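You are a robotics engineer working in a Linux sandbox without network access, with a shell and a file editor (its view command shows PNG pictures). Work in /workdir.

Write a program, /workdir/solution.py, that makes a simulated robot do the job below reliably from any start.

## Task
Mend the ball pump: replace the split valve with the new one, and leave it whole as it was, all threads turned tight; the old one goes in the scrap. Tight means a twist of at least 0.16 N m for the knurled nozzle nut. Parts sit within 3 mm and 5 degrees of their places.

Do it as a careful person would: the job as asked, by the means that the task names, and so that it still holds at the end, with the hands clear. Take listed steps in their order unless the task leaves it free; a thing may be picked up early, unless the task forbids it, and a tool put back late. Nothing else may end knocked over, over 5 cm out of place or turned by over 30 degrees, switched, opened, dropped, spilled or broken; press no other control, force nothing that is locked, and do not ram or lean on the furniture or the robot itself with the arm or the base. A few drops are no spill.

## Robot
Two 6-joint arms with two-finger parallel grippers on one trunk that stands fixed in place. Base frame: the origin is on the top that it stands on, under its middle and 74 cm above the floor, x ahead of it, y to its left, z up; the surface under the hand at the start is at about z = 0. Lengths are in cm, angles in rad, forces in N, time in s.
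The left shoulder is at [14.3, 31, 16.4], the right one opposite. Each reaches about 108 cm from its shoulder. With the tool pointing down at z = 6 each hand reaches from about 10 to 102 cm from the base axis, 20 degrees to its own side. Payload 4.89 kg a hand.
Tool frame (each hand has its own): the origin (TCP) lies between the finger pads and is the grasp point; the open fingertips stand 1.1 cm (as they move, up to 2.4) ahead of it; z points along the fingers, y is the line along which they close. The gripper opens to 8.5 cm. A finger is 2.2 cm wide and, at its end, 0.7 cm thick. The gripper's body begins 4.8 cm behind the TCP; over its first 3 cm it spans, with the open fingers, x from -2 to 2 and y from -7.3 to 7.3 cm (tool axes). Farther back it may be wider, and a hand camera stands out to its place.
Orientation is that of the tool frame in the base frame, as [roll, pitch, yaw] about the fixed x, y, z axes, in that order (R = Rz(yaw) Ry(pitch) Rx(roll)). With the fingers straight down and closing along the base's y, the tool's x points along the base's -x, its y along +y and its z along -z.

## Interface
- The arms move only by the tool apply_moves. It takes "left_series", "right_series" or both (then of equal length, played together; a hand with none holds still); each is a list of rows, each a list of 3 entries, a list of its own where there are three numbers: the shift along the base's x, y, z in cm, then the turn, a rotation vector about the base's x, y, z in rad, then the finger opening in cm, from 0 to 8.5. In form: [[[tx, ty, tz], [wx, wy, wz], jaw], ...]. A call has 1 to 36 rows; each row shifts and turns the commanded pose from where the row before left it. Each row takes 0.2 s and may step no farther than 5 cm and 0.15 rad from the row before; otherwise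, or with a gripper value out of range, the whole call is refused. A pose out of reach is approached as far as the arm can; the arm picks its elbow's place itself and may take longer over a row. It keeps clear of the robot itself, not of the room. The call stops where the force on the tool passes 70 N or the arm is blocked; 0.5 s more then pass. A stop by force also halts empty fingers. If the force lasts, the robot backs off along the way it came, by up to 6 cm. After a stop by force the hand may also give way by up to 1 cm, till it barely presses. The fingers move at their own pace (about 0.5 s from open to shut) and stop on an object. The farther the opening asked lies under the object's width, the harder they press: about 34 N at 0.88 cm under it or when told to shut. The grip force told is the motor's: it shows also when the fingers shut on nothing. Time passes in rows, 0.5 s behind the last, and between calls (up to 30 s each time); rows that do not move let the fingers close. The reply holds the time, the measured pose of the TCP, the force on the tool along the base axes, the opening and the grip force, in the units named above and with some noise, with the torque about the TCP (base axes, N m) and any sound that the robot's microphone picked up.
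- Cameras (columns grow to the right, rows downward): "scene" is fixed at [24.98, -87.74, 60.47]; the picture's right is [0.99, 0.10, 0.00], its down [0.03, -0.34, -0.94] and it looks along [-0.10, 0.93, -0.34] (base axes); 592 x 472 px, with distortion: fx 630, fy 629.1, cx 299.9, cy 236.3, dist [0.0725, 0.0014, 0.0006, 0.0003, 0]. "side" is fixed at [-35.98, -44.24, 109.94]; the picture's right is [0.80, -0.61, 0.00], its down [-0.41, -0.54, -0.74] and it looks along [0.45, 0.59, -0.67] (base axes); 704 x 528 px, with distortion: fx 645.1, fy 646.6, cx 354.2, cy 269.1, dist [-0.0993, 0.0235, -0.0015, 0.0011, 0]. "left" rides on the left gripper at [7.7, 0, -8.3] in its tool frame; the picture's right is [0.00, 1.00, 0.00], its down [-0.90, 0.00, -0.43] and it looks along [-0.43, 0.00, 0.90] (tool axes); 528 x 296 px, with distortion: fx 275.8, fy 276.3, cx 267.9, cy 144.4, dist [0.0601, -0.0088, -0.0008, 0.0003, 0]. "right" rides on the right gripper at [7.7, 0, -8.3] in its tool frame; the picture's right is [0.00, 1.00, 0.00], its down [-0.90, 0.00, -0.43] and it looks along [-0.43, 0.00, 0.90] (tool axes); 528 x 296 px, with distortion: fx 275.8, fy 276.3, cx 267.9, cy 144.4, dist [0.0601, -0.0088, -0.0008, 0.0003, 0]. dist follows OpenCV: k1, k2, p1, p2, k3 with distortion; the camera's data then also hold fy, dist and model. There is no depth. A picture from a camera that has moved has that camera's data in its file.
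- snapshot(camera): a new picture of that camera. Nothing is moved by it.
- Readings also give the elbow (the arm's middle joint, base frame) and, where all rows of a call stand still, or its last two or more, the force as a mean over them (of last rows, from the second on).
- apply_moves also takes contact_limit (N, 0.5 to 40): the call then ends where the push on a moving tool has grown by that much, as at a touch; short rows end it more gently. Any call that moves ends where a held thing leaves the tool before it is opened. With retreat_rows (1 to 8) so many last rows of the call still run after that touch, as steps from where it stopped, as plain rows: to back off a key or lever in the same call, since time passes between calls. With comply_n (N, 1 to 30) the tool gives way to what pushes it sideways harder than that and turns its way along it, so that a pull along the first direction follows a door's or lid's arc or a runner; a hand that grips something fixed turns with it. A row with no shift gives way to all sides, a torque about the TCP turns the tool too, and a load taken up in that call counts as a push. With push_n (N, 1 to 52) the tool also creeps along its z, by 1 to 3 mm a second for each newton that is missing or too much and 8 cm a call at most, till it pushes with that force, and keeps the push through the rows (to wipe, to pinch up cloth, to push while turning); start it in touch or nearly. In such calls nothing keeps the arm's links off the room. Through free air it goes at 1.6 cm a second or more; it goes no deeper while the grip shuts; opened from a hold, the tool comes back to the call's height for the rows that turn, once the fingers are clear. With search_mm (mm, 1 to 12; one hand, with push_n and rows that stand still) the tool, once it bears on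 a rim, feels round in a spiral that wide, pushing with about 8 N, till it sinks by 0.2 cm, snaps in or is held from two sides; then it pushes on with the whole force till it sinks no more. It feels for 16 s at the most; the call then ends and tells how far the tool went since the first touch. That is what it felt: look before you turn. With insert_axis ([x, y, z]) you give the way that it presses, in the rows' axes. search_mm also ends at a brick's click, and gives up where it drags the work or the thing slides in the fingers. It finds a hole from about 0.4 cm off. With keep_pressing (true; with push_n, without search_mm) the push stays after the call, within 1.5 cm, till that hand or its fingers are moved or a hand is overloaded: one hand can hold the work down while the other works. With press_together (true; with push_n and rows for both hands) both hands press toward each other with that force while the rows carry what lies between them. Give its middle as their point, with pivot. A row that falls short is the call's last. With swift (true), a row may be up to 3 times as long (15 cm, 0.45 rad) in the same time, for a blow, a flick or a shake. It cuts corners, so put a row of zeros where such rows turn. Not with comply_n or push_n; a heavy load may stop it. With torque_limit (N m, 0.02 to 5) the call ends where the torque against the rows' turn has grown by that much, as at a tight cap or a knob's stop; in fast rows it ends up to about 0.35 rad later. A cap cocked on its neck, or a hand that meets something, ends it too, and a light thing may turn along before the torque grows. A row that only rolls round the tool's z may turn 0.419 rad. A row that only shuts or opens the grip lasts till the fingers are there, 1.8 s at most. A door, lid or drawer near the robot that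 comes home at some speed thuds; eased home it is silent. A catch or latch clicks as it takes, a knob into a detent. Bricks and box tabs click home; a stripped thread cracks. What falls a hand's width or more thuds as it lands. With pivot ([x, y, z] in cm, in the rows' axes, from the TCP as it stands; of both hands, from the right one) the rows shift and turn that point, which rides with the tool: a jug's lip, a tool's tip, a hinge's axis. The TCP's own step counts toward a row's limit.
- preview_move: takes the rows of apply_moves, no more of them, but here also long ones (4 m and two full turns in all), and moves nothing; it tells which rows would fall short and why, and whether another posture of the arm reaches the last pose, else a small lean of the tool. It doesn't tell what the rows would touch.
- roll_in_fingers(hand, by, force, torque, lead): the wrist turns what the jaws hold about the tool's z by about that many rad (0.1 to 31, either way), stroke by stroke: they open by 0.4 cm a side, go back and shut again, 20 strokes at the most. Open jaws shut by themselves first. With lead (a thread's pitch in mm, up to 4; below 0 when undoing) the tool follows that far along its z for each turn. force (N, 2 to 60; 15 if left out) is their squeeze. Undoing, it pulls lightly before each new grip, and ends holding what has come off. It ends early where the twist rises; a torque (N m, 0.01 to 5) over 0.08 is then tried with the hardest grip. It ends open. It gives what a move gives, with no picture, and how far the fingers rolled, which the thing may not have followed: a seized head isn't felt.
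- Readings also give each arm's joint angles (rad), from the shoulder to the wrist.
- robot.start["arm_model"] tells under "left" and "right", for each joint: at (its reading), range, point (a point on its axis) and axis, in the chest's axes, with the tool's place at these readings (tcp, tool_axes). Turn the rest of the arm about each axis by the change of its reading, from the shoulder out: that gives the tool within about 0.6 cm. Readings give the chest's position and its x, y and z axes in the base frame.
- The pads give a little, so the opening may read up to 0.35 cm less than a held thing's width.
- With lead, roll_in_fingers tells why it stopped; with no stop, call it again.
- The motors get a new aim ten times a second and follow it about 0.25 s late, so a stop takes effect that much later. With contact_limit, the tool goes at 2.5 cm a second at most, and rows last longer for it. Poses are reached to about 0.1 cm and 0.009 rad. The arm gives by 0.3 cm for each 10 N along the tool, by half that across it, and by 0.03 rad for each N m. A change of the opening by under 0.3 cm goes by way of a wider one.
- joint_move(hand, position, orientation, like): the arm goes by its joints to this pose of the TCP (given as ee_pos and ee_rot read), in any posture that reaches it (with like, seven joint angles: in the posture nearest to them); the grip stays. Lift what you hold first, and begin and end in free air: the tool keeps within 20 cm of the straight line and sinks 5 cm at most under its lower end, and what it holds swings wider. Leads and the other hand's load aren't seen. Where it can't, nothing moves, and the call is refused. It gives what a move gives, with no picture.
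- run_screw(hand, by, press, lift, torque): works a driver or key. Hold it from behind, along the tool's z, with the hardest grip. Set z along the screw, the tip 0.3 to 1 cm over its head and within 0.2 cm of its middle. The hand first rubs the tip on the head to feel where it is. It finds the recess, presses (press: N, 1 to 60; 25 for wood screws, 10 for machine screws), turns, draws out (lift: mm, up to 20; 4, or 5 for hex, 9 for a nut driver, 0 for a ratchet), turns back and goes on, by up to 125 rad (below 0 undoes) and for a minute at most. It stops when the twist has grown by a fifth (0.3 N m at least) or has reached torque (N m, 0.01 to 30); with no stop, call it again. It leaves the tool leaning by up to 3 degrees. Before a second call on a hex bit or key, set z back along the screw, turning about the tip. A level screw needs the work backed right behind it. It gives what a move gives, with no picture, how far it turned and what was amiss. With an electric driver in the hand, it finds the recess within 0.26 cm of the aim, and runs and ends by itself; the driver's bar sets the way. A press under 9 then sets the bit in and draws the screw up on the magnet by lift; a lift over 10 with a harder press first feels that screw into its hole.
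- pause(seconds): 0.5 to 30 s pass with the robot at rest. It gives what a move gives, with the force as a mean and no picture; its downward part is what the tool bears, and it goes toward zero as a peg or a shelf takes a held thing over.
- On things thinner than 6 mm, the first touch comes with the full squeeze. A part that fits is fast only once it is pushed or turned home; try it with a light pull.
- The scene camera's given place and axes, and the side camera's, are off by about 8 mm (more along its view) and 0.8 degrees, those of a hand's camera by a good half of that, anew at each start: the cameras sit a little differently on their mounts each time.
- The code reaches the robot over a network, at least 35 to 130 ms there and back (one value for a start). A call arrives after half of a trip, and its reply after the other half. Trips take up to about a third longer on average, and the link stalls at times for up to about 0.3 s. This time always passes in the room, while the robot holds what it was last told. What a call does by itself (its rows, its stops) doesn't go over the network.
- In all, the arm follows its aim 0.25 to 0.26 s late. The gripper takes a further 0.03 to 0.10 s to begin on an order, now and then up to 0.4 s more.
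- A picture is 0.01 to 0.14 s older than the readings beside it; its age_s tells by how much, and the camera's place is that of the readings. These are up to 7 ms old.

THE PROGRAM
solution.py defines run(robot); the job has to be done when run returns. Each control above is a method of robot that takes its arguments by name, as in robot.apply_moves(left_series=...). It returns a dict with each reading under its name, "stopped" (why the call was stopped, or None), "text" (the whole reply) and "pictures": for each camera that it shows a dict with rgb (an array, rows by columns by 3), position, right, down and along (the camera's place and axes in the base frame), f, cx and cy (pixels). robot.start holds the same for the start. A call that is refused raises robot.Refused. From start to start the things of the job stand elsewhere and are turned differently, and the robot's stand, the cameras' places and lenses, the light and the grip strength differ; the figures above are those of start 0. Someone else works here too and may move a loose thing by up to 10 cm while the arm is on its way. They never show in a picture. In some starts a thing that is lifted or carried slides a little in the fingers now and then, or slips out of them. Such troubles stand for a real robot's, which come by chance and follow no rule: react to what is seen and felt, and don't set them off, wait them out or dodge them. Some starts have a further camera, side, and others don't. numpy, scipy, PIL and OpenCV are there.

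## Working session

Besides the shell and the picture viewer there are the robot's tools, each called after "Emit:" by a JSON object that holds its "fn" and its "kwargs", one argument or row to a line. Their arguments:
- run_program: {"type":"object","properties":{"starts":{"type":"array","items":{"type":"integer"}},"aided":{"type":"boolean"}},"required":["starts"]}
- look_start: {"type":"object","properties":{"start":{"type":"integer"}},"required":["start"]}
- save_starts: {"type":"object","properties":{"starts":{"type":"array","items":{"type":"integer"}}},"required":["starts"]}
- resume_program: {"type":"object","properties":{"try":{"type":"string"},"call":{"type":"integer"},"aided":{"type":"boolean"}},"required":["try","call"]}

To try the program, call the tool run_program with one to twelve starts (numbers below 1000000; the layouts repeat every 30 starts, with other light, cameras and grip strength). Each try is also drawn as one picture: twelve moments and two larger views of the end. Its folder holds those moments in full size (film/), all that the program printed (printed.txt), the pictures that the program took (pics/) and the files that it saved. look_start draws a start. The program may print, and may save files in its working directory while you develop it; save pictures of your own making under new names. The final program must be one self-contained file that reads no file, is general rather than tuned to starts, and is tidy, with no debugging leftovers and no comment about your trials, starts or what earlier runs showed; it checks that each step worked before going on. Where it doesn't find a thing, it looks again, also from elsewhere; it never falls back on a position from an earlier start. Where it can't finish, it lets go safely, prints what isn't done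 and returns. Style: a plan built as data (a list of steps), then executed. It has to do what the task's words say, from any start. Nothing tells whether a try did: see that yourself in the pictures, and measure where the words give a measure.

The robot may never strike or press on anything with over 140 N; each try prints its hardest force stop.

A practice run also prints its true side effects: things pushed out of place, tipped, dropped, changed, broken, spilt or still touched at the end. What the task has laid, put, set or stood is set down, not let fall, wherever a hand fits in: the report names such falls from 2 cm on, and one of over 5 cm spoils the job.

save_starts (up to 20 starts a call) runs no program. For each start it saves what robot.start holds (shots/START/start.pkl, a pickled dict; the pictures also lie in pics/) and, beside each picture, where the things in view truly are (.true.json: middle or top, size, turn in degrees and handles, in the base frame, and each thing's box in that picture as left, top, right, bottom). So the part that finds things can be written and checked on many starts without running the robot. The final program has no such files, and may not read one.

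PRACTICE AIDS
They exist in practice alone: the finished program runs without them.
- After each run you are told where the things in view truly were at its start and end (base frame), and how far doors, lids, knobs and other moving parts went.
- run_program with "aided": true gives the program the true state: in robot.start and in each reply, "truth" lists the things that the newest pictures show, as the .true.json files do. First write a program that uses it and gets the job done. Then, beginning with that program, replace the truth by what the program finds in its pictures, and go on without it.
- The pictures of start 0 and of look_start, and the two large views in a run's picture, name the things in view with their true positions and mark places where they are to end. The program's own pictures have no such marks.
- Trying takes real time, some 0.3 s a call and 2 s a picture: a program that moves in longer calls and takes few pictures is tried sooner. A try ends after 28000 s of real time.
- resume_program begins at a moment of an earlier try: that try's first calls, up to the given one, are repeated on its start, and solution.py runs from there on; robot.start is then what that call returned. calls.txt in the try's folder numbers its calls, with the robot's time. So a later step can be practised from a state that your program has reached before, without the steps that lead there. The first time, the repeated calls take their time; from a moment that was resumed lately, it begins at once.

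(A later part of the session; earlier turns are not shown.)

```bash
            self.find_tray()
        seen = [sighting for view in self.overviews[:4] for sighting in sight_part(view, bench, NEW_VALVE)]
        if seen:
            bench.loose[NEW_VALVE] = max(seen, key=lambda sighting: sighting[0])[1]
        self.find(NEW_VALVE)
        self.surveyed = True

    def set_aside(self, part):
        if part not in self.bench.stack:
            self.find(part)
            return
        self.take_off(part)
        self.set_down()
        self.inspect()

    def scrap(self, part):
        bench = self.bench
        self.find_tray()
        self.fetch(part, lean_limit=0.45)
        for _ in range(3):
            middle, yaw = bench.tray
            spots = [at_height(middle + turn(yaw * UP) @ [x, y, 0], TRAY_FLOOR) for x in (0, -2.2, 2.2) for y in (0, -1.2, 1.2)]
            options = [Option(3 * abs(tilt) + 0.25 * apart(spot, middle),
                              self.placing(spot, heading, self.upright_lean() + tilt), part.width + 1.6)
                       for tilt in (0, 0.2, -0.2) for spot in spots for heading in HEADINGS]
            p, R = options[self.choose(options)].pose
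            self.go((p + 10 * UP, R))
            view = self.check_hold()
            tray = find_tray(view, bench, self.held_outline(view))
            if tray and apart(tray[0], middle) < 0.9 and abs(np.sin(tray[1] - yaw)) < 0.15:
                self.lower(p, R)
                self.scrapped = self.in_scrap(part)
                self.inspect()
                return
            self.find_tray()
        raise Setback('the scrap tray is not where it was')

    def in_scrap(self, part):
        return self.bench.floor(part.middle(self.find(part))) == TRAY_FLOOR

    def seat(self, part):
        """Puts the part on the pump and sees that it has gone home."""
        bench, hand = self.bench, self.hand
        if part in bench.stack:
            self.set_aside(part)
        self.fetch(part)
        lean = self.upright_lean()
        over = at_height(bench.pump, self.pump_top() + 3)
        options = [Option(0, self.placing(over, heading, lean), 2 * part.radius + 1.0,
                          [self.placing(at_height(over, part.seat), heading, lean)]) for heading in HEADINGS]
        heading = HEADINGS[self.choose(options)]
        self.go(self.placing(over, heading, lean))
        for _ in range(3):
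            view = self.check_hold()
            pump, _, certainty = sight_pump(view, bench, bench.stack, self.held_outline(view))
            if certainty < 0.3:
                raise Setback('the top of the pump is not seen')
            bench.pump = pump
            p, R = self.placing(at_height(pump, part.seat + part.rest), heading, lean)
            self.move(self.placing(at_height(pump, self.pump_top() + 0.6), heading, lean)[0], R, step=1)
            for feel in (False, True, True):
                if feel:
                    hand.feel_in(6, 4)
                    self.confirm()
                else:
                    self.touch_down(p[2] - 0.9)
                if hand.pose[0][2] < p[2] + 0.45:
                    self.let_go()
                    self.inspect()
                    return
            self.move(at_height(hand.aim[0], p[2] + over[2] - part.seat - part.rest), step=1)
            self.go(self.placing(over, heading, lean))
        raise Setback(f'the {part.name} does not go home')

    def tighten(self, part):
        self.grip_on_pump(part)
        self.touch_down(self.hand.aim[0][2] - 0.6)
        self.held = None
        for _ in range(4):
            self.hand.roll(by=12, lead=PITCH, force=30, torque=TWIST)
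            if self.hand.stopped:
                break
        firm = 'torque asked for' in self.hand.stopped
        self.let_go()
        self.inspect()
        self.tight = firm and part in self.bench.stack and self.bench.lift < part.rest / 2
        if firm and not self.tight:
            self.set_aside(part)

    def finish(self):
        """Sees that the split valve is still in the scrap, and takes the hand away."""
        self.find_tray()
        self.scrapped = self.in_scrap(OLD_VALVE)
        self.move(at_height(self.hand.aim[0], 36))
        self.finished = self.scrapped

    def recover(self):
        """After a setback: frees the hand and sees what is on the pump."""
        if self.held:
            self.move(self.hand.aim[0] + 7 * UP, step=1)
            self.set_down()
        else:
            self.let_go()
        if self.surveyed:
            self.inspect()


# ---------------------------------------------------------------- the plan

PITCH, TWIST = 1.6, 0.25
Step = namedtuple('Step', 'task action arguments done')


def is_off(part):
    """While the split valve is in the pump, the part has to be off it and found."""
    return lambda work: OLD_VALVE not in work.bench.stack or part in work.bench.loose


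PLAN = [
    Step('move the left arm out of the way', Work.park, [], lambda work: work.parked),
    Step('find the pump, the new valve and the scrap tray', Work.survey, [], lambda work: work.surveyed),
    Step('unscrew the nut and set it aside', Work.set_aside, [NUT], is_off(NUT)),
    Step('lift the nozzle off and set it aside', Work.set_aside, [NOZZLE], is_off(NOZZLE)),
    Step('put the split valve in the scrap', Work.scrap, [OLD_VALVE], lambda work: work.scrapped),
    Step('put the new valve in', Work.seat, [NEW_VALVE], lambda work: work.bench.seated(NEW_VALVE)),
    Step('put the nozzle back', Work.seat, [NOZZLE], lambda work: work.bench.seated(NOZZLE)),
    Step('put the nut back', Work.seat, [NUT], lambda work: work.bench.seated(NUT)),
    Step('turn the nut tight', Work.tighten, [NUT], lambda work: work.tight),
    Step('check the scrap and take the hand away', Work.finish, [], lambda work: work.finished),
]
ATTEMPTS = 6


def run(robot):
    work, attempts, upset = Work(robot), Counter(), False
    while True:
        if upset:
            try:
                work.recover()
            except (Setback, robot.Refused) as setback:
                print(f'Setback: {setback}.')
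        remaining = [step for step in PLAN if not step.done(work)]
        if not remaining or attempts[remaining[0].task] == ATTEMPTS:
            break
        step, upset = remaining[0], False
        attempts[step.task] += 1
        try:
            step.action(work, *step.arguments)
        except (Setback, robot.Refused) as setback:
            print(f'Setback: {setback}.')
            upset = True
    if remaining:
        print('Not done: ' + '; '.join(step.task for step in remaining) + '.')
    else:
        print('The pump is mended and the split valve is in the scrap.')
E
python3 - <<'E'
s=open('/workdir/src/motion.py').read()
s=s.replace("from collections import namedtuple","from collections import Counter, namedtuple")
open('/workdir/src/motion.py','w').write(s)
s=open('/workdir/src/vision.py').read()
s=s.replace('''    def pose_to_see(self, target, distance, heading, lean=0.0):
        """The tool pose that has the target a little above the middle of the picture."""
        R = pointing_down(heading, lean)
        return target - R @ (self.place + distance * self.axes @ unit([0, -0.1, 1])), R
''','''    def pose_to_see(self, target, distance, heading, slant):
        """The tool pose from which the target, seen at this slant from the vertical, is clear of the fingers."""
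        sight = self.axes @ unit([0, -0.1, 1])
        R = pointing_down(heading, slant - np.arctan2(-sight[0], sight[2]))
        return target - R @ (self.place + distance * sight), R
''')
s+='''

def nozzle_lift(view, bench):
    """How far the nozzle's stem and tip stand over their usual height."""
    def model(x):
        return NOZZLE.solids(Place(at_height(bench.pump, NOZZLE.seat + x[0]), UP), view.eye)[2:]

    canvas = Canvas(view, model([1]), 2)
    return max((canvas.fit(model, [lift], [0.3], 3) for lift in (0, 2)), key=lambda x: canvas.balance(model(x)))[0]


def is_bare(view, spot, held):
    """Whether nothing but table shows round the spot."""
    seen = view.cover([circle(spot, UP, 2.5)]) & ~view.hidden
    seen &= cv2.dilate(view.cover(held).astype(np.uint8), np.ones((9, 9))) == 0
    things = np.max([view.likeness(material) for material in ('green', 'red', 'brass', 'brown', 'black')], axis=0)
    return (things[seen] > 0.6).sum() <= 0.08 * seen.sum()
'''
open('/workdir/src/vision.py','w').write(s)
E
cat > src/dev.py <<'E'


# ================= development only
import pickle as _pickle, time as _time, traceback as _tb
np.set_printoptions(precision=2, suppress=True, linewidth=200)
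_out = open('out.txt', 'w'); _LOG = []; _W = []; _print = print
def note(*a):
    _print('%6.1f' % (_W[0].hand.reply['clock'] if _W else 0), *a, file=_out, flush=True)
def print(*a):
    _print(*a); note('>>>', *a)
def _short(x):
    if isinstance(x, Part): return x.name
    if isinstance(x, Place): return 'Place(%s %s)' % (x.foot, x.axis)
    if isinstance(x, float): return '%.2f' % x
    if isinstance(x, (list, tuple)): return '[' + ', '.join(_short(q) for q in x[:4]) + ']'
    if isinstance(x, np.ndarray) and x.size > 6: return '#'
    if isinstance(x, (View, Bench, Camera)): return ''
    return str(x)
_depth = [0]
def _wrap(name, f, skip=0, enter=False):
    def g(*a, **k):
        if enter: note('  ' * _depth[0] + name, *[_short(x) for x in a[skip:]])
        _depth[0] += 1; t = _time.process_time()
        try: r = f(*a, **k)
        finally: _depth[0] -= 1
        if not enter: note('  ' * _depth[0] + name, *[_short(x) for x in a[skip:]], '->', _short(r), '(%.1fs)' % (_time.process_time() - t))
        return r
    return g
for _n in ('find_plate', 'find_tray', 'find_leaflet', 'check_place', 'sight_part', 'sight_pump', 'nozzle_lift', 'is_bare', 'calibrate'):
    globals()[_n] = _wrap(_n, globals()[_n], 1)
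for _n in ('inspect', 'find', 'pick_up', 'set_down', 'take_off', 'unscrew', 'recover', 'lower', 'let_go'):
    setattr(Work, _n, _wrap(_n, getattr(Work, _n), 1, True))
PLAN[:] = [s._replace(action=_wrap('STEP ' + s.task, s.action, 9, True)) for s in PLAN]
def _patch(cls, name, after):
    f = getattr(cls, name)
    def g(self, *a, **k):
        r = f(self, *a, **k); after(self, r, *a, **k); return r
    setattr(cls, name, g)
_TN = {'split valve': 'split valve', 'new valve': 'valve', 'nozzle': 'pump nozzle', 'nozzle nut': 'knurled nozzle nut'}
def _look(self):
    reply = self.robot.snapshot(camera='right'); picture = reply['pictures']['right']
    self.camera = self.camera or Camera(picture, self.hand.pose)
    b = self.bench; self.truth = {t['name']: t for t in reply.get('truth') or []}
    _LOG.append(dict(tag=__import__('sys')._getframe(1).f_code.co_name + '<' + __import__('sys')._getframe(2).f_code.co_name, pic=picture, truth=reply.get('truth'), pose=self.hand.pose,
                     jaw=float(self.hand.reading('width')), held=self.held and self.held.name, hold=self.hold and tuple(self.hold), mount=(self.camera.place, self.camera.axes), table=self.camera.table,
                     bench=dict(plate=b.plate, pump=b.pump, stack=[p.name for p in b.stack], tray=b.tray, leaflet=b.leaflet)))
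    note('  ' * _depth[0] + 'PIC', len(_LOG) - 1, _LOG[-1]['tag'], self.hand.pose[0], *['| %s %s t%d' % (n, self.truth[t]['centre'], self.truth[t]['tilt']) for n, t in _TN.items() if t in self.truth and self.truth[t]['centre'][2] < 12])
    return View(self.camera, picture['rgb'], self.hand.pose, float(self.hand.reading('width')))
Work.look = _look
def _hold(self, r, *a):
    t = self.truth.get(_TN[self.held.name]); p, R = self.hand.pose
    note('  ' * _depth[0] + 'hold', self.held.name, self.hold.foot, 'lean %.2f' % self.upright_lean(), 'w', self.hand.reading('width'), 'err', (self.held.middle(self.held_place((p, R))) - t['centre']) @ R if t else '')
_patch(Work, 'check_hold', _hold); _patch(Work, 'close_on', _hold)
_patch(Work, '__init__', lambda self, r, *a: _W.append(self))
_patch(Work, 'touch_down', lambda self, r, z, *a: note('  ' * _depth[0] + 'touch', r, self.hand.pose[0], 'foot', self.held_place(self.hand.pose).foot))
_patch(Work, 'choose', lambda self, r, o, but=None, *a: note('  ' * _depth[0] + 'choose cost %.2f heading %.2f lean %.2f jaw %.1f room %.1f' % (o[r].cost, yaw_of(-o[r].pose[1][:, 0]), np.arcsin(-o[r].pose[1][2, 0]), o[r].jaw, self.room(o[r].pose, o[r].jaw, self.bench.obstacles(but)))))
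_patch(Hand, 'feel_in', lambda self, r, *a: note('  ' * _depth[0] + 'feel', self.pose[0], self.stopped[30:130]))
_patch(Hand, 'roll', lambda self, r, **k: note('  ' * _depth[0] + 'roll', self.reply.get('fingers rolled'), self.pose[0], self.reading('width'), self.stopped))
_patch(Hand, 'follow', lambda self, r, *a, **k: None if r or k.get('contact_limit') or k.get('push_n') else note('FOLLOW FAILED', self.side, self.pose[0], self.reply['text'][:400]))
_run = run
def run(robot):
    t = _time.time()
    try: globals().get('experiment', _run)(robot)
    except Exception:
        print(_tb.format_exc()[-900:])
    finally:
        _pickle.dump(_LOG, open('log.pkl', 'wb')); note('real', _time.time() - t)
E
cat > build.sh <<'E'
#!/bin/sh
# build.sh final | dev [experiment file]
cd /workdir
cat src/motion.py src/things.py src/vision.py src/job.py > solution.py
[ "$1" = dev ] && cat src/dev.py $2 >> solution.py
python3 -c "import ast;ast.parse(open('solution.py').read())" && wc -l solution.py
E
chmod +x build.sh; sed -i "s/('motion','things','vision')/('motion','things','vision','job')/" lib.py
cat > t6.py <<'E'
from lib import *
for d in DIRS:
    L=load(d); cam=Camera(L[1]['pic'],L[1]['pose']); b=Bench(); t=time.time(); b.plate=find_plate(mkview(cam,L[1]),b); t1=time.time()-t; P=b.plate
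    cam,(c,yaw,e),S=calib(L,(1,2,3,4,5,7,9,12)); b.plate=(c,yaw); b.pump=c; b.stack=[OLD_VALVE,NOZZLE,NUT]; V=[v for v,_ in S[:5]]
    b.leaflet=find_leaflet(points_in_space(V),c); T=L[5]['known']; t=time.time()
    tr=[find_tray(v,b) for v in V]; t2=time.time()-t; t=time.time()
    sv=[sight_part(v,b,NEW_VALVE) for v in V]; t3=time.time()-t
    print(d[-8:],P[0][:2],'%.2f'%P[1],'tray',' '.join('-' if q is None else '%.1f/%.2f'%(apart(q[0],T['scrap']['top']),np.sin(q[1]-np.radians(T['scrap']['yaw']))) for q in tr),
      'valve',' '.join('-' if not s else '%.2f:%.1f%s%s'%(s[0][0],apart(NEW_VALVE.middle(s[0][1]),T['valve']['centre']),posture(s[0][1])[0],'+'*(len(s)-1)) for s in sv),'%.1f %.1f %.1f'%(t1,t2,t3))
    f=[(p.name,i,'%.2f'%s[0],p.middle(s[1])) for p in (NUT,NOZZLE,OLD_VALVE) for i,v in enumerate(V) for s in sight_part(v,b,p) if s[0]>0.25]
    if f: print('     false',f)
E
python3 t6.py
```

```text
_start11 [16.81 19.98] 1.58 tray 0.1/-0.00 - 0.2/0.00 0.2/-0.00 0.1/0.00 valve 0.57:0.2u 0.72:0.2u 0.77:0.1u 0.77:0.1u 0.69:0.1u 0.1 0.2 0.9
     false [('nozzle nut', 1, '0.59', array([ 30.93, -21.28,   1.62])), ('nozzle nut', 4, '0.29', array([-0.93, 37.  ,  1.62])), ('nozzle', 4, '0.65', array([  2.35, -21.05,   0.88])), ('nozzle', 4, '0.38', array([ 7.12, 58.37,  0.88])), ('split valve', 0, '0.57', array([14.25, 50.61,  1.2 ]))]
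_start14 [16.75 19.7 ] 1.58 tray 0.1/-0.01 0.2/0.00 0.3/-0.01 - 0.1/-0.00 valve 0.35:0.1u 0.70:0.1u 0.62:0.1u 0.48:0.0u 0.50:0.0u 0.0 0.2 0.8
     false [('nozzle nut', 1, '0.79', array([ 34.91, -17.6 ,   1.62])), ('nozzle nut', 4, '0.64', array([25.  , 50.78,  1.62])), ('nozzle', 4, '0.61', array([ 8.11, 58.25,  0.88])), ('nozzle', 4, '0.55', array([  2.41, -20.97,   0.88])), ('split valve', 0, '0.72', array([14.27, 50.5 ,  1.2 ]))]
2_start3 [17.25 24.36] 1.58 tray 0.1/-0.01 0.2/-0.02 - 0.2/-0.01 0.2/-0.01 valve 0.47:0.0u 0.81:0.1u 0.62:0.1u 0.64:0.0u 0.49:0.1u 0.0 0.1 0.8
     false [('nozzle nut', 0, '0.55', array([28.88, 38.08,  1.62])), ('nozzle nut', 0, '0.54', array([ 29.63, -24.42,   1.62])), ('nozzle nut', 3, '0.30', array([ 0.47, 33.35,  1.62])), ('split valve', 0, '0.28', array([13.86, 55.28,  0.7 ]))]
2_start4 [17.2  19.47] 1.58 tray 0.2/-0.01 0.1/0.00 0.3/0.01 0.2/0.02 0.1/-0.00 valve 0.61:0.0u 0.72:0.1u - 0.73:0.1u 0.70:0.1u 0.0 0.2 0.7
     false [('nozzle nut', 1, '0.77', array([37.34, 37.35,  1.62])), ('nozzle nut', 1, '0.72', array([ 35.79, -18.61,   0.9 ])), ('nozzle nut', 1, '0.53', array([ 31.34, -21.46,   1.62])), ('nozzle nut', 3, '0.27', array([ 0.77, 32.91,  1.62])), ('nozzle', 4, '0.43', array([ 8.59, 58.64,  0.88])), ('split valve', 0, '0.78', array([14.2 , 50.69,  1.2 ]))]
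2_start6 [16.89 20.  ] 1.58 tray 0.1/0.00 0.2/0.01 0.1/0.01 0.2/0.01 0.1/-0.02 valve 0.60:0.1u - 0.60:0.2u 0.69:0.1u 0.76:0.1u 0.0 0.1 0.6
     false [('nozzle nut', 4, '0.48', array([25.48, 50.85,  1.62])), ('nozzle', 4, '0.49', array([ 8.4 , 58.49,  0.88])), ('split valve', 0, '0.75', array([14.33, 50.56,  1.2 ]))]
2_start8 [16.96 19.65] 1.58 tray 0.3/-0.01 0.3/0.01 0.4/-0.01 0.3/0.02 0.0/0.00 valve 0.35:0.1u - 0.61:0.1u 0.49:0.1u 0.41:0.2u 0.0 0.1 0.8
     false [('nozzle nut', 0, '0.30', array([27.73, 38.65,  1.62])), ('nozzle nut', 3, '0.29', array([ 0.04, 30.9 ,  1.62])), ('nozzle', 2, '0.26', array([12.06, 64.93,  2.45])), ('split valve', 0, '0.59', array([14.35, 51.06,  0.7 ]))]
3_start1 [16.8  19.33] 1.58 tray 0.0/-0.01 - 0.4/0.00 0.2/-0.01 - valve 0.55:0.0u 0.83:0.0u 0.81:0.1u 0.73:0.0u 0.70:0.1u 0.0 0.1 0.9
     false [('nozzle nut', 0, '0.31', array([33.96, 37.87,  1.62])), ('nozzle nut', 1, '0.77', array([ 34.8 , -17.67,   1.62])), ('nozzle', 4, '0.50', array([ 8.44, 58.39,  0.88])), ('split valve', 0, '0.75', array([14.35, 50.72,  1.2 ]))]
_start10 [16.9  20.22] 1.54 tray 0.1/-0.00 0.0/0.02 0.2/-0.00 0.2/0.00 0.2/-0.01 valve 0.66:0.1u 0.65:0.1u 0.62:0.1u 0.70:0.1u 0.70:0.2u 0.0 0.1 0.9
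     false [('nozzle nut', 4, '0.34', array([ 1.63, 61.39,  1.62])), ('nozzle', 4, '0.71', array([  2.57, -20.8 ,   0.88])), ('nozzle', 4, '0.35', array([ 7.54, 58.36,  0.88])), ('split valve', 0, '0.80', array([14.32, 50.5 ,  1.2 ]))]
_start12 [16.61 19.84] 1.58 tray 0.1/0.00 - 0.2/0.02 0.2/0.02 0.1/0.01 valve 0.59:0.1u 0.77:0.1u - 0.68:0.1u 0.60:0.1u 0.0 0.1 0.7
     false [('nozzle nut', 0, '0.49', array([25.08,  1.92,  1.62])), ('nozzle nut', 0, '0.38', array([25.47, 38.57,  1.62])), ('nozzle nut', 1, '0.81', array([ 34.17, -17.62,   1.62])), ('nozzle nut', 1, '0.66', array([ 30.77, -21.3 ,   1.62])), ('nozzle nut', 2, '0.38', array([ 0.39, 34.3 ,  1.62])), ('nozzle nut', 3, '0.31', array([ 0.13, 30.15,  1.62])), ('nozzle nut', 4, '0.46', array([ 2.35, 61.24,  1.62])), ('nozzle', 4, '0.36', array([ 8.33, 58.55,  0.88])), ('split valve', 0, '0.60', array([14.26, 51.04,  0.7 ]))]
_start13 [16.63 20.03] 1.58 tray 0.2/-0.01 0.0/0.02 0.4/0.01 0.3/-0.01 0.2/-0.00 valve 0.68:0.2u 0.63:0.2u 0.69:0.2u 0.69:0.1u 0.74:0.1u 0.0 0.1 0.8
     false [('nozzle nut', 1, '0.77', array([ 35.35, -17.76,   1.62])), ('nozzle nut', 1, '0.58', array([ 31.51, -21.19,   1.62])), ('nozzle', 2, '0.26', array([12.06, 62.52,  2.45])), ('nozzle', 4, '0.45', array([ 6.21, 58.38,  0.88])), ('split valve', 0, '0.64', array([14.15, 50.56,  1.2 ]))]
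_start15 [17.13 19.75] 1.58 tray 0.1/-0.00 0.1/-0.01 - 0.1/-0.01 0.1/-0.01 valve 0.56:0.0u - 0.70:0.1u 0.63:0.1u 0.60:0.0u 0.0 0.1 0.6
     false [('nozzle nut', 0, '0.29', array([31.64, 37.69,  1.62])), ('nozzle nut', 2, '0.32', array([ 0.67, 36.22,  1.62])), ('nozzle nut', 3, '0.29', array([ 0.43, 30.66,  1.62])), ('nozzle nut', 4, '0.36', array([ 0.97, 61.64,  0.9 ])), ('nozzle', 4, '0.31', array([ 8.6 , 58.37,  0.88])), ('split valve', 0, '0.76', array([14.39, 50.99,  0.7 ]))]
_start16 [16.55 25.28] 1.58 tray 0.2/-0.02 0.3/0.00 0.5/0.00 - 0.1/-0.01 valve 0.48:0.0u 0.81:0.1u 0.61:0.2u 0.64:0.1u 0.51:0.2u 0.0 0.1 0.8
     false [('nozzle nut', 0, '0.33', array([27.51,  1.97,  1.62])), ('nozzle nut', 3, '0.38', array([31.71, 29.95,  1.62]))]
_start17 [17.09 20.22] 1.54 tray 0.1/-0.00 0.2/0.04 0.1/0.01 0.1/-0.00 0.2/-0.00 valve 0.48:0.1u 0.83:0.1u 0.71:0.0u 0.63:0.1u 0.60:0.1u 0.0 0.1 0.9
     false [('nozzle nut', 0, '0.35', array([28.92,  2.24,  1.62])), ('nozzle nut', 1, '0.29', array([ 35.26, -18.27,   0.9 ])), ('nozzle nut', 3, '0.26', array([31.71, 31.27,  1.62])), ('nozzle nut', 4, '0.49', array([25.45, 50.76,  1.62])), ('nozzle', 2, '0.32', array([11.92, 62.96,  2.45])), ('nozzle', 4, '0.51', array([  2.27, -21.06,   0.88])), ('nozzle', 4, '0.38', array([ 7.4 , 58.28,  0.88])), ('split valve', 0, '0.56', array([14.35, 50.65,  1.2 ]))]
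_start18 [17.   19.04] 1.58 tray 0.1/0.00 0.6/0.05 - 0.3/-0.02 0.2/-0.00 valve 0.45:0.1u - 0.69:0.1u 0.58:0.1u 0.53:0.2u 0.0 0.1 0.8
     false [('nozzle', 4, '0.51', array([ 8.31, 58.53,  0.88])), ('split valve', 0, '0.79', array([14.36, 51.13,  0.7 ]))]
3_start2 [16.12 19.73] 1.58 tray 0.1/-0.00 0.2/-0.02 0.3/-0.00 0.2/-0.00 0.2/-0.00 valve 0.54:0.1u - 0.69:0.6l 0.60:0.1u 0.56:0.2u 0.0 0.1 0.7
     false [('nozzle', 4, '0.39', array([ 6.95, 58.09,  0.88])), ('split valve', 0, '0.64', array([14.29, 50.9 ,  0.7 ]))]
3_start5 [16.67 19.37] 1.58 tray 0.3/0.02 0.5/0.01 0.4/0.00 0.3/0.02 0.1/0.01 valve 0.65:0.1u 0.66:0.2u 0.70:0.1u 0.67:0.1u 0.75:0.1u 0.0 0.1 0.9
     false [('nozzle nut', 0, '0.43', array([27.45, 37.86,  1.62])), ('nozzle nut', 1, '0.26', array([40.3 , -7.48,  1.62])), ('nozzle nut', 4, '0.64', array([26.1 , 50.89,  1.62])), ('nozzle', 4, '0.60', array([ 8.33, 58.39,  0.88])), ('split valve', 0, '0.63', array([14.42, 51.08,  0.7 ]))]
3_start7 [16.61 19.63] 1.58 tray 0.1/0.00 0.3/0.03 0.2/0.01 0.2/-0.00 0.1/-0.02 valve 0.34:0.2u 0.72:0.2u 0.67:0.1u 0.56:0.1u 0.55:0.1u 0.0 0.1 0.9
     false [('nozzle nut', 0, '0.28', array([29.83, 37.23,  1.62])), ('nozzle nut', 2, '0.31', array([ 0.72, 35.75,  1.62])), ('nozzle nut', 3, '0.44', array([ 0.51, 30.76,  1.62])), ('nozzle nut', 4, '0.28', array([ 0.76, 61.93,  0.9 ])), ('nozzle', 4, '0.37', array([ 7.46, 58.58,  0.88])), ('split valve', 0, '0.67', array([14.25, 51.05,  0.7 ]))]
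3_start9 [16.88 19.01] 1.58 tray 0.1/0.02 0.2/-0.00 0.3/-0.03 0.1/-0.01 0.2/0.01 valve 0.69:0.1u 0.77:0.0u 0.72:0.1u 0.75:0.1u 0.84:0.1u 0.0 0.1 0.9
     false [('nozzle nut', 1, '0.73', array([ 35.04, -17.83,   1.62])), ('nozzle', 4, '0.63', array([ 8.08, 58.51,  0.88])), ('split valve', 0, '0.69', array([14.26, 50.99,  0.7 ]))]
```

```bash
cd /workdir && ls && wc -l src/*.py && cat build.sh && cat src/motion.py
```

```text
ba.py
build.sh
cols.pkl
cols.py
crop.py
e1.py
e2.py
e3.py
e4.py
e5.py
e6.py
e7.py
e8.py
geo.py
lib.py
lib0.py
logs.py
mont.py
pics
prof.py
ref.pkl
ref.py
ref2.pkl
ref2.py
runs
shots
show.py
solution.py
src
start0
t.py
t1.py
t2.py
t3.py
t4.py
t5.py
t6.py
tab.py
v
  147 src/collect.py
   67 src/dev.py
  612 src/job.py
  251 src/motion.py
  183 src/things.py
  372 src/vision.py
 1632 total
#!/bin/sh
# build.sh final | dev [experiment file]
cd /workdir
cat src/motion.py src/things.py src/vision.py src/job.py > solution.py
[ "$1" = dev ] && cat src/dev.py $2 >> solution.py
python3 -c "import ast;ast.parse(open('solution.py').read())" && wc -l solution.py
from collections import Counter, namedtuple
from dataclasses import dataclass
from itertools import combinations, product

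import cv2
import numpy as np
from scipy.optimize import least_squares
from scipy.spatial.transform import Rotation

UP = np.array([0.0, 0.0, 1.0])


class Setback(Exception):
    """An attempt at a step has not worked."""


# ---------------------------------------------------------------- geometry

def unit(v):
    return np.asarray(v, float) / np.linalg.norm(v)


def turn(vector):
    return Rotation.from_rotvec(vector).as_matrix()


def turn_between(a, b):
    """Rotation vector that takes the orientation a to b."""
    return Rotation.from_matrix(b @ a.T).as_rotvec()


def level(angle):
    return np.array([np.cos(angle), np.sin(angle), 0.0])


def at_height(p, z):
    return np.array([p[0], p[1], z], float)


def apart(a, b):
    """Distance of two points as seen from above."""
    return float(np.hypot(a[0] - b[0], a[1] - b[1]))


def pointing_down(heading, lean=0.0):
    """Tool orientation whose camera faces `heading`, the fingers leant that way by `lean`."""
    return turn(heading * UP) @ turn([0, -lean, 0]) @ np.diag([-1.0, 1.0, -1.0])


class Block:
    """An obstacle: a box whose upright edges may be rounded, up to a cylinder."""

    def __init__(self, centre, half, radius=0.0, axes=np.eye(3)):
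        self.centre, self.half = np.array(centre, float), np.array(half, float)
        self.radius, self.axes = radius, axes

    def distance(self, points):
        q = np.abs((points - self.centre) @ self.axes) - self.half
        flat = np.hypot(np.maximum(q[:, 0], 0), np.maximum(q[:, 1], 0))
        flat += np.minimum(q[:, :2].max(axis=1), 0) - self.radius
        outside = np.hypot(np.maximum(flat, 0), np.maximum(q[:, 2], 0))
        return outside + np.minimum(np.maximum(flat, q[:, 2]), 0)

    def outline(self):
        """Points that span it."""
        corners = np.array(list(product((-1, 1), repeat=3))) * self.half
        rim = self.radius * np.array([level(k * np.pi / 6) for k in range(12)])
        return self.centre + (corners[:, None] + rim).reshape(-1, 3) @ self.axes.T


def column(p, radius, height):
    return Block(at_height(p, height / 2), [0, 0, height / 2], radius)


# ---------------------------------------------------------------- the robot's own build

RIGHT_FOOT, LEFT_FOOT = np.array([6.0, -42.0, 0.0]), np.array([6.0, 42.0, 0.0])
SHOULDER_HEIGHT, UPPER_ARM, FOREARM = 16.4, 42.5, 39.2
WRIST_ASIDE, WRIST_LINK, TOOL_LENGTH = 13.4, 10.0, 24.2
ROLL_LIMIT = 2.95
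FINGERTIP = 2.38
WIDE_OPEN = 8.5
ROBOT_BLOCKS = [
    column(LEFT_FOOT, 7.6, 24),
    column([0, 0], 5.6, 8),
    Block([-2.5, 0, 9.5], [10, 3.3, 1.8]),
    Block([-8, 0, 42], [0, 0, 34], 2.6, turn([0, -0.23, 0])),
]


def wrist_axes(p, z):
    """The right arm's sideways axis and its last link but one, for a tool at p along z."""
    reach = p - TOOL_LENGTH * z - RIGHT_FOOT
    pan = np.arctan2(reach[1], reach[0]) - np.arcsin(min(1, WRIST_ASIDE / np.hypot(*reach[:2])))
    aside = level(pan + np.pi / 2)
    return aside, unit(np.cross(z, aside))


def wrist_roll(p, R):
    link = wrist_axes(p, R[:, 2])[1]
    return np.arctan2(np.cross(R[:, 0], link) @ R[:, 2], -link @ R[:, 0])


def between(a, b, share):
    """The pose a share of the way from a to b that keeps the wrist's roll inside its range."""
    p = a[0] + share * (b[0] - a[0])
    z = unit(a[1][:, 2] + share * (b[1][:, 2] - a[1][:, 2]))
    roll = (1 - share) * wrist_roll(*a) + share * wrist_roll(*b)
    x = -turn(roll * z) @ wrist_axes(p, z)[1]
    return p, np.column_stack([x, np.cross(z, x), z])


def poses_along(a, b, step=4.0, eased=False):
    """The rows' poses from a to b; eased, they start and end slowly."""
    spin = max(np.linalg.norm(turn_between(a[1], b[1])), abs(wrist_roll(*b) - wrist_roll(*a)))
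    count = int(np.ceil(max(np.linalg.norm(b[0] - a[0]) / step, spin / 0.14, 0.1) * (1.5 if eased else 1)))
    while True:
        shares = np.arange(1, count) / count
        if eased:
            shares = shares ** 2 * (3 - 2 * shares)
        poses = [a] + [between(a, b, share) for share in shares] + [b]
        if all(np.linalg.norm(turn_between(u[1], v[1])) < 0.145 for u, v in zip(poses, poses[1:])):
            return poses[1:]
        count += 1 + count // 8


def finger_balls(p, R, jaw):
    """Balls (x, y, z, radius) that fill the two pads."""
    tip = FINGERTIP - 1.3 * (jaw / WIDE_OPEN) ** 3
    balls = np.array([[x, side * (jaw / 2 + 0.4), tip - back, 0.5]
                      for side in (-1, 1) for x in (-0.65, 0.65) for back in (0.5, 1.5, 2.5)])
    return np.column_stack([balls[:, :3] @ R.T + p, balls[:, 3]])


def body_balls(p, R, jaw):
    """Balls (x, y, z, radius) that fill the right gripper behind its pads, the wrist and the forearm."""
    balls = [[0, 0, -7, 2.4], [8.2, 0, -9.8, 2.1], [5.3, 0, -11, 1.2], [-4.2, 0, -10.2, 2.2]]
    balls += [[0, 0, z, 4.0] for z in (-12, -15, -18, -21, -24, -27)]
    for side in (-1, 1):
        balls += [[0, side * (jaw / 2 + 1.3), -2.8, 1.9], [0, side * (jaw / 4 + 3.3), -5.2, 2.0],
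                  [0, side * 4.6, -8, 2.1]]
    balls = np.array(balls, float)
    balls[:, :3] = balls[:, :3] @ R.T + p
    aside, link = wrist_axes(p, R[:, 2])
    outer = p - TOOL_LENGTH * R[:, 2] - WRIST_LINK * link
    inner = outer - WRIST_ASIDE * aside
    span = inner - RIGHT_FOOT - SHOULDER_HEIGHT * UP
    length = np.linalg.norm(span)
    bend = np.arccos(np.clip((FOREARM ** 2 + length ** 2 - UPPER_ARM ** 2) / (2 * FOREARM * length), -1, 1))
    to_elbow = -turn(bend * aside) @ unit(span)
    links = [outer + k * link for k in (-2, 4)] + [inner + k * aside for k in (-1.5, 4, 9)]
    links += [inner + k * to_elbow for k in range(6, 36, 6)]
    return np.vstack([balls, np.column_stack([links, np.full(len(links), 4.6)])])


def gap(balls, blocks):
    return min([(b.distance(balls[:, :3]) - balls[:, 3]).min() for b in blocks], default=np.inf)


def tool_pose(model, joints):
    """The tool's pose in the chest's axes at these joint angles."""
    R, p = np.eye(3), np.zeros(3)
    for axis, point, change in zip(model['axis'], model['point'], np.subtract(joints, model['at'])):
        step = turn(change * np.array(axis))
        p, R = p + R @ (point - step @ point), R @ step
    return p + R @ model['tcp'], R @ np.transpose(model['tool_axes'])


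def as_rows(poses, jaw):
    return [[(b[0] - a[0]).tolist(), turn_between(a[1], b[1]).tolist(), float(jaw)]
            for a, b in zip(poses, poses[1:])]


class Hand:
    """One arm. It keeps track of the commanded pose, from which the rows count."""

    def __init__(self, robot, side):
        self.robot, self.side, self.reply = robot, side, robot.start
        self.aim = self.pose
        self.jaw = min(WIDE_OPEN, self.reading('width'))

    def reading(self, name):
        return np.array(self.reply[f'{self.side}_{name}'], float)

    @property
    def pose(self):
        return self.reading('ee_pos'), Rotation.from_euler('xyz', self.reading('ee_rot')).as_matrix()

    @property
    def stopped(self):
        return self.reply['stopped'] or ''

    def miss(self, goal):
        p, R = self.pose
        return max(np.linalg.norm(p - goal[0]), 15 * np.linalg.norm(turn_between(goal[1], R)))

    def play(self, poses, **options):
        self.reply = self.robot.apply_moves(**{f'{self.side}_series': as_rows(poses, self.jaw)}, **options)

    def follow(self, poses, rest=1, **options):
        """Goes through the poses, then stands for `rest` rows. Tells whether it got there."""
        poses = [self.aim] + list(poses)
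        poses += [poses[-1]] * rest
        for first in range(0, len(poses) - 1, 36):
            stretch = poses[first:first + 37]
            goal = stretch[-1]
            self.play(stretch, **options)
            if not self.stopped and not options and self.miss(goal) > 0.22:
                self.play([goal] * 3)
            if self.stopped or self.miss(goal) > 0.5:
                self.aim = self.pose
                return False
            p, R = self.pose
            self.aim = goal[0] + 0.3 * (p - goal[0]), turn(0.3 * turn_between(goal[1], R)) @ goal[1]
        return True

    def move(self, p, R=None, step=3.0, **options):
        """A straight move. With a contact limit it goes at an even pace, else eased."""
        goal = np.array(p, float), self.aim[1] if R is None else R
        return self.follow(poses_along(self.aim, goal, step, eased=not options), **options)

    def can_follow(self, poses):
        """Asks the robot whether the arm gets through these poses without meeting itself."""
        poses = [self.aim] + list(poses)
        if len(poses) > 37:
            poses = [poses[i] for i in np.linspace(0, len(poses) - 1, 37).round().astype(int)]
        reply = self.robot.preview_move(**{f'{self.side}_series': as_rows(poses, self.jaw)})
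        return 'fall short' not in reply['text']

    def set_jaw(self, jaw):
        self.jaw = float(np.clip(jaw, 0, WIDE_OPEN))
        self.follow([], rest=3)

    def feel_in(self, push, width):
        """Presses down and feels round for the hole."""
        self.follow([], rest=5, push_n=push, search_mm=width)
        self.aim = self.pose

    def roll(self, **options):
        self.reply = self.robot.roll_in_fingers(hand=self.side, **options)
        self.aim = self.pose

    def sweep_joints(self, postures):
        """Goes through the postures, each joint at an even pace."""
        model = self.robot.start['arm_model'][self.side]
        poses = [tool_pose(model, self.reading('joint angles'))]
        for a, b in zip([self.reading('joint angles')] + postures, postures):
            count = max(1, int(np.abs(np.subtract(b, a)).max() / 0.055 + 1))
            poses += [tool_pose(model, q) for q in np.linspace(a, b, count + 1)[1:]]
        shift, twist = self.aim[0] - poses[0][0], self.aim[1] @ poses[0][1].T
        return self.follow([(p + shift, twist @ R) for p, R in poses[1:]])
```

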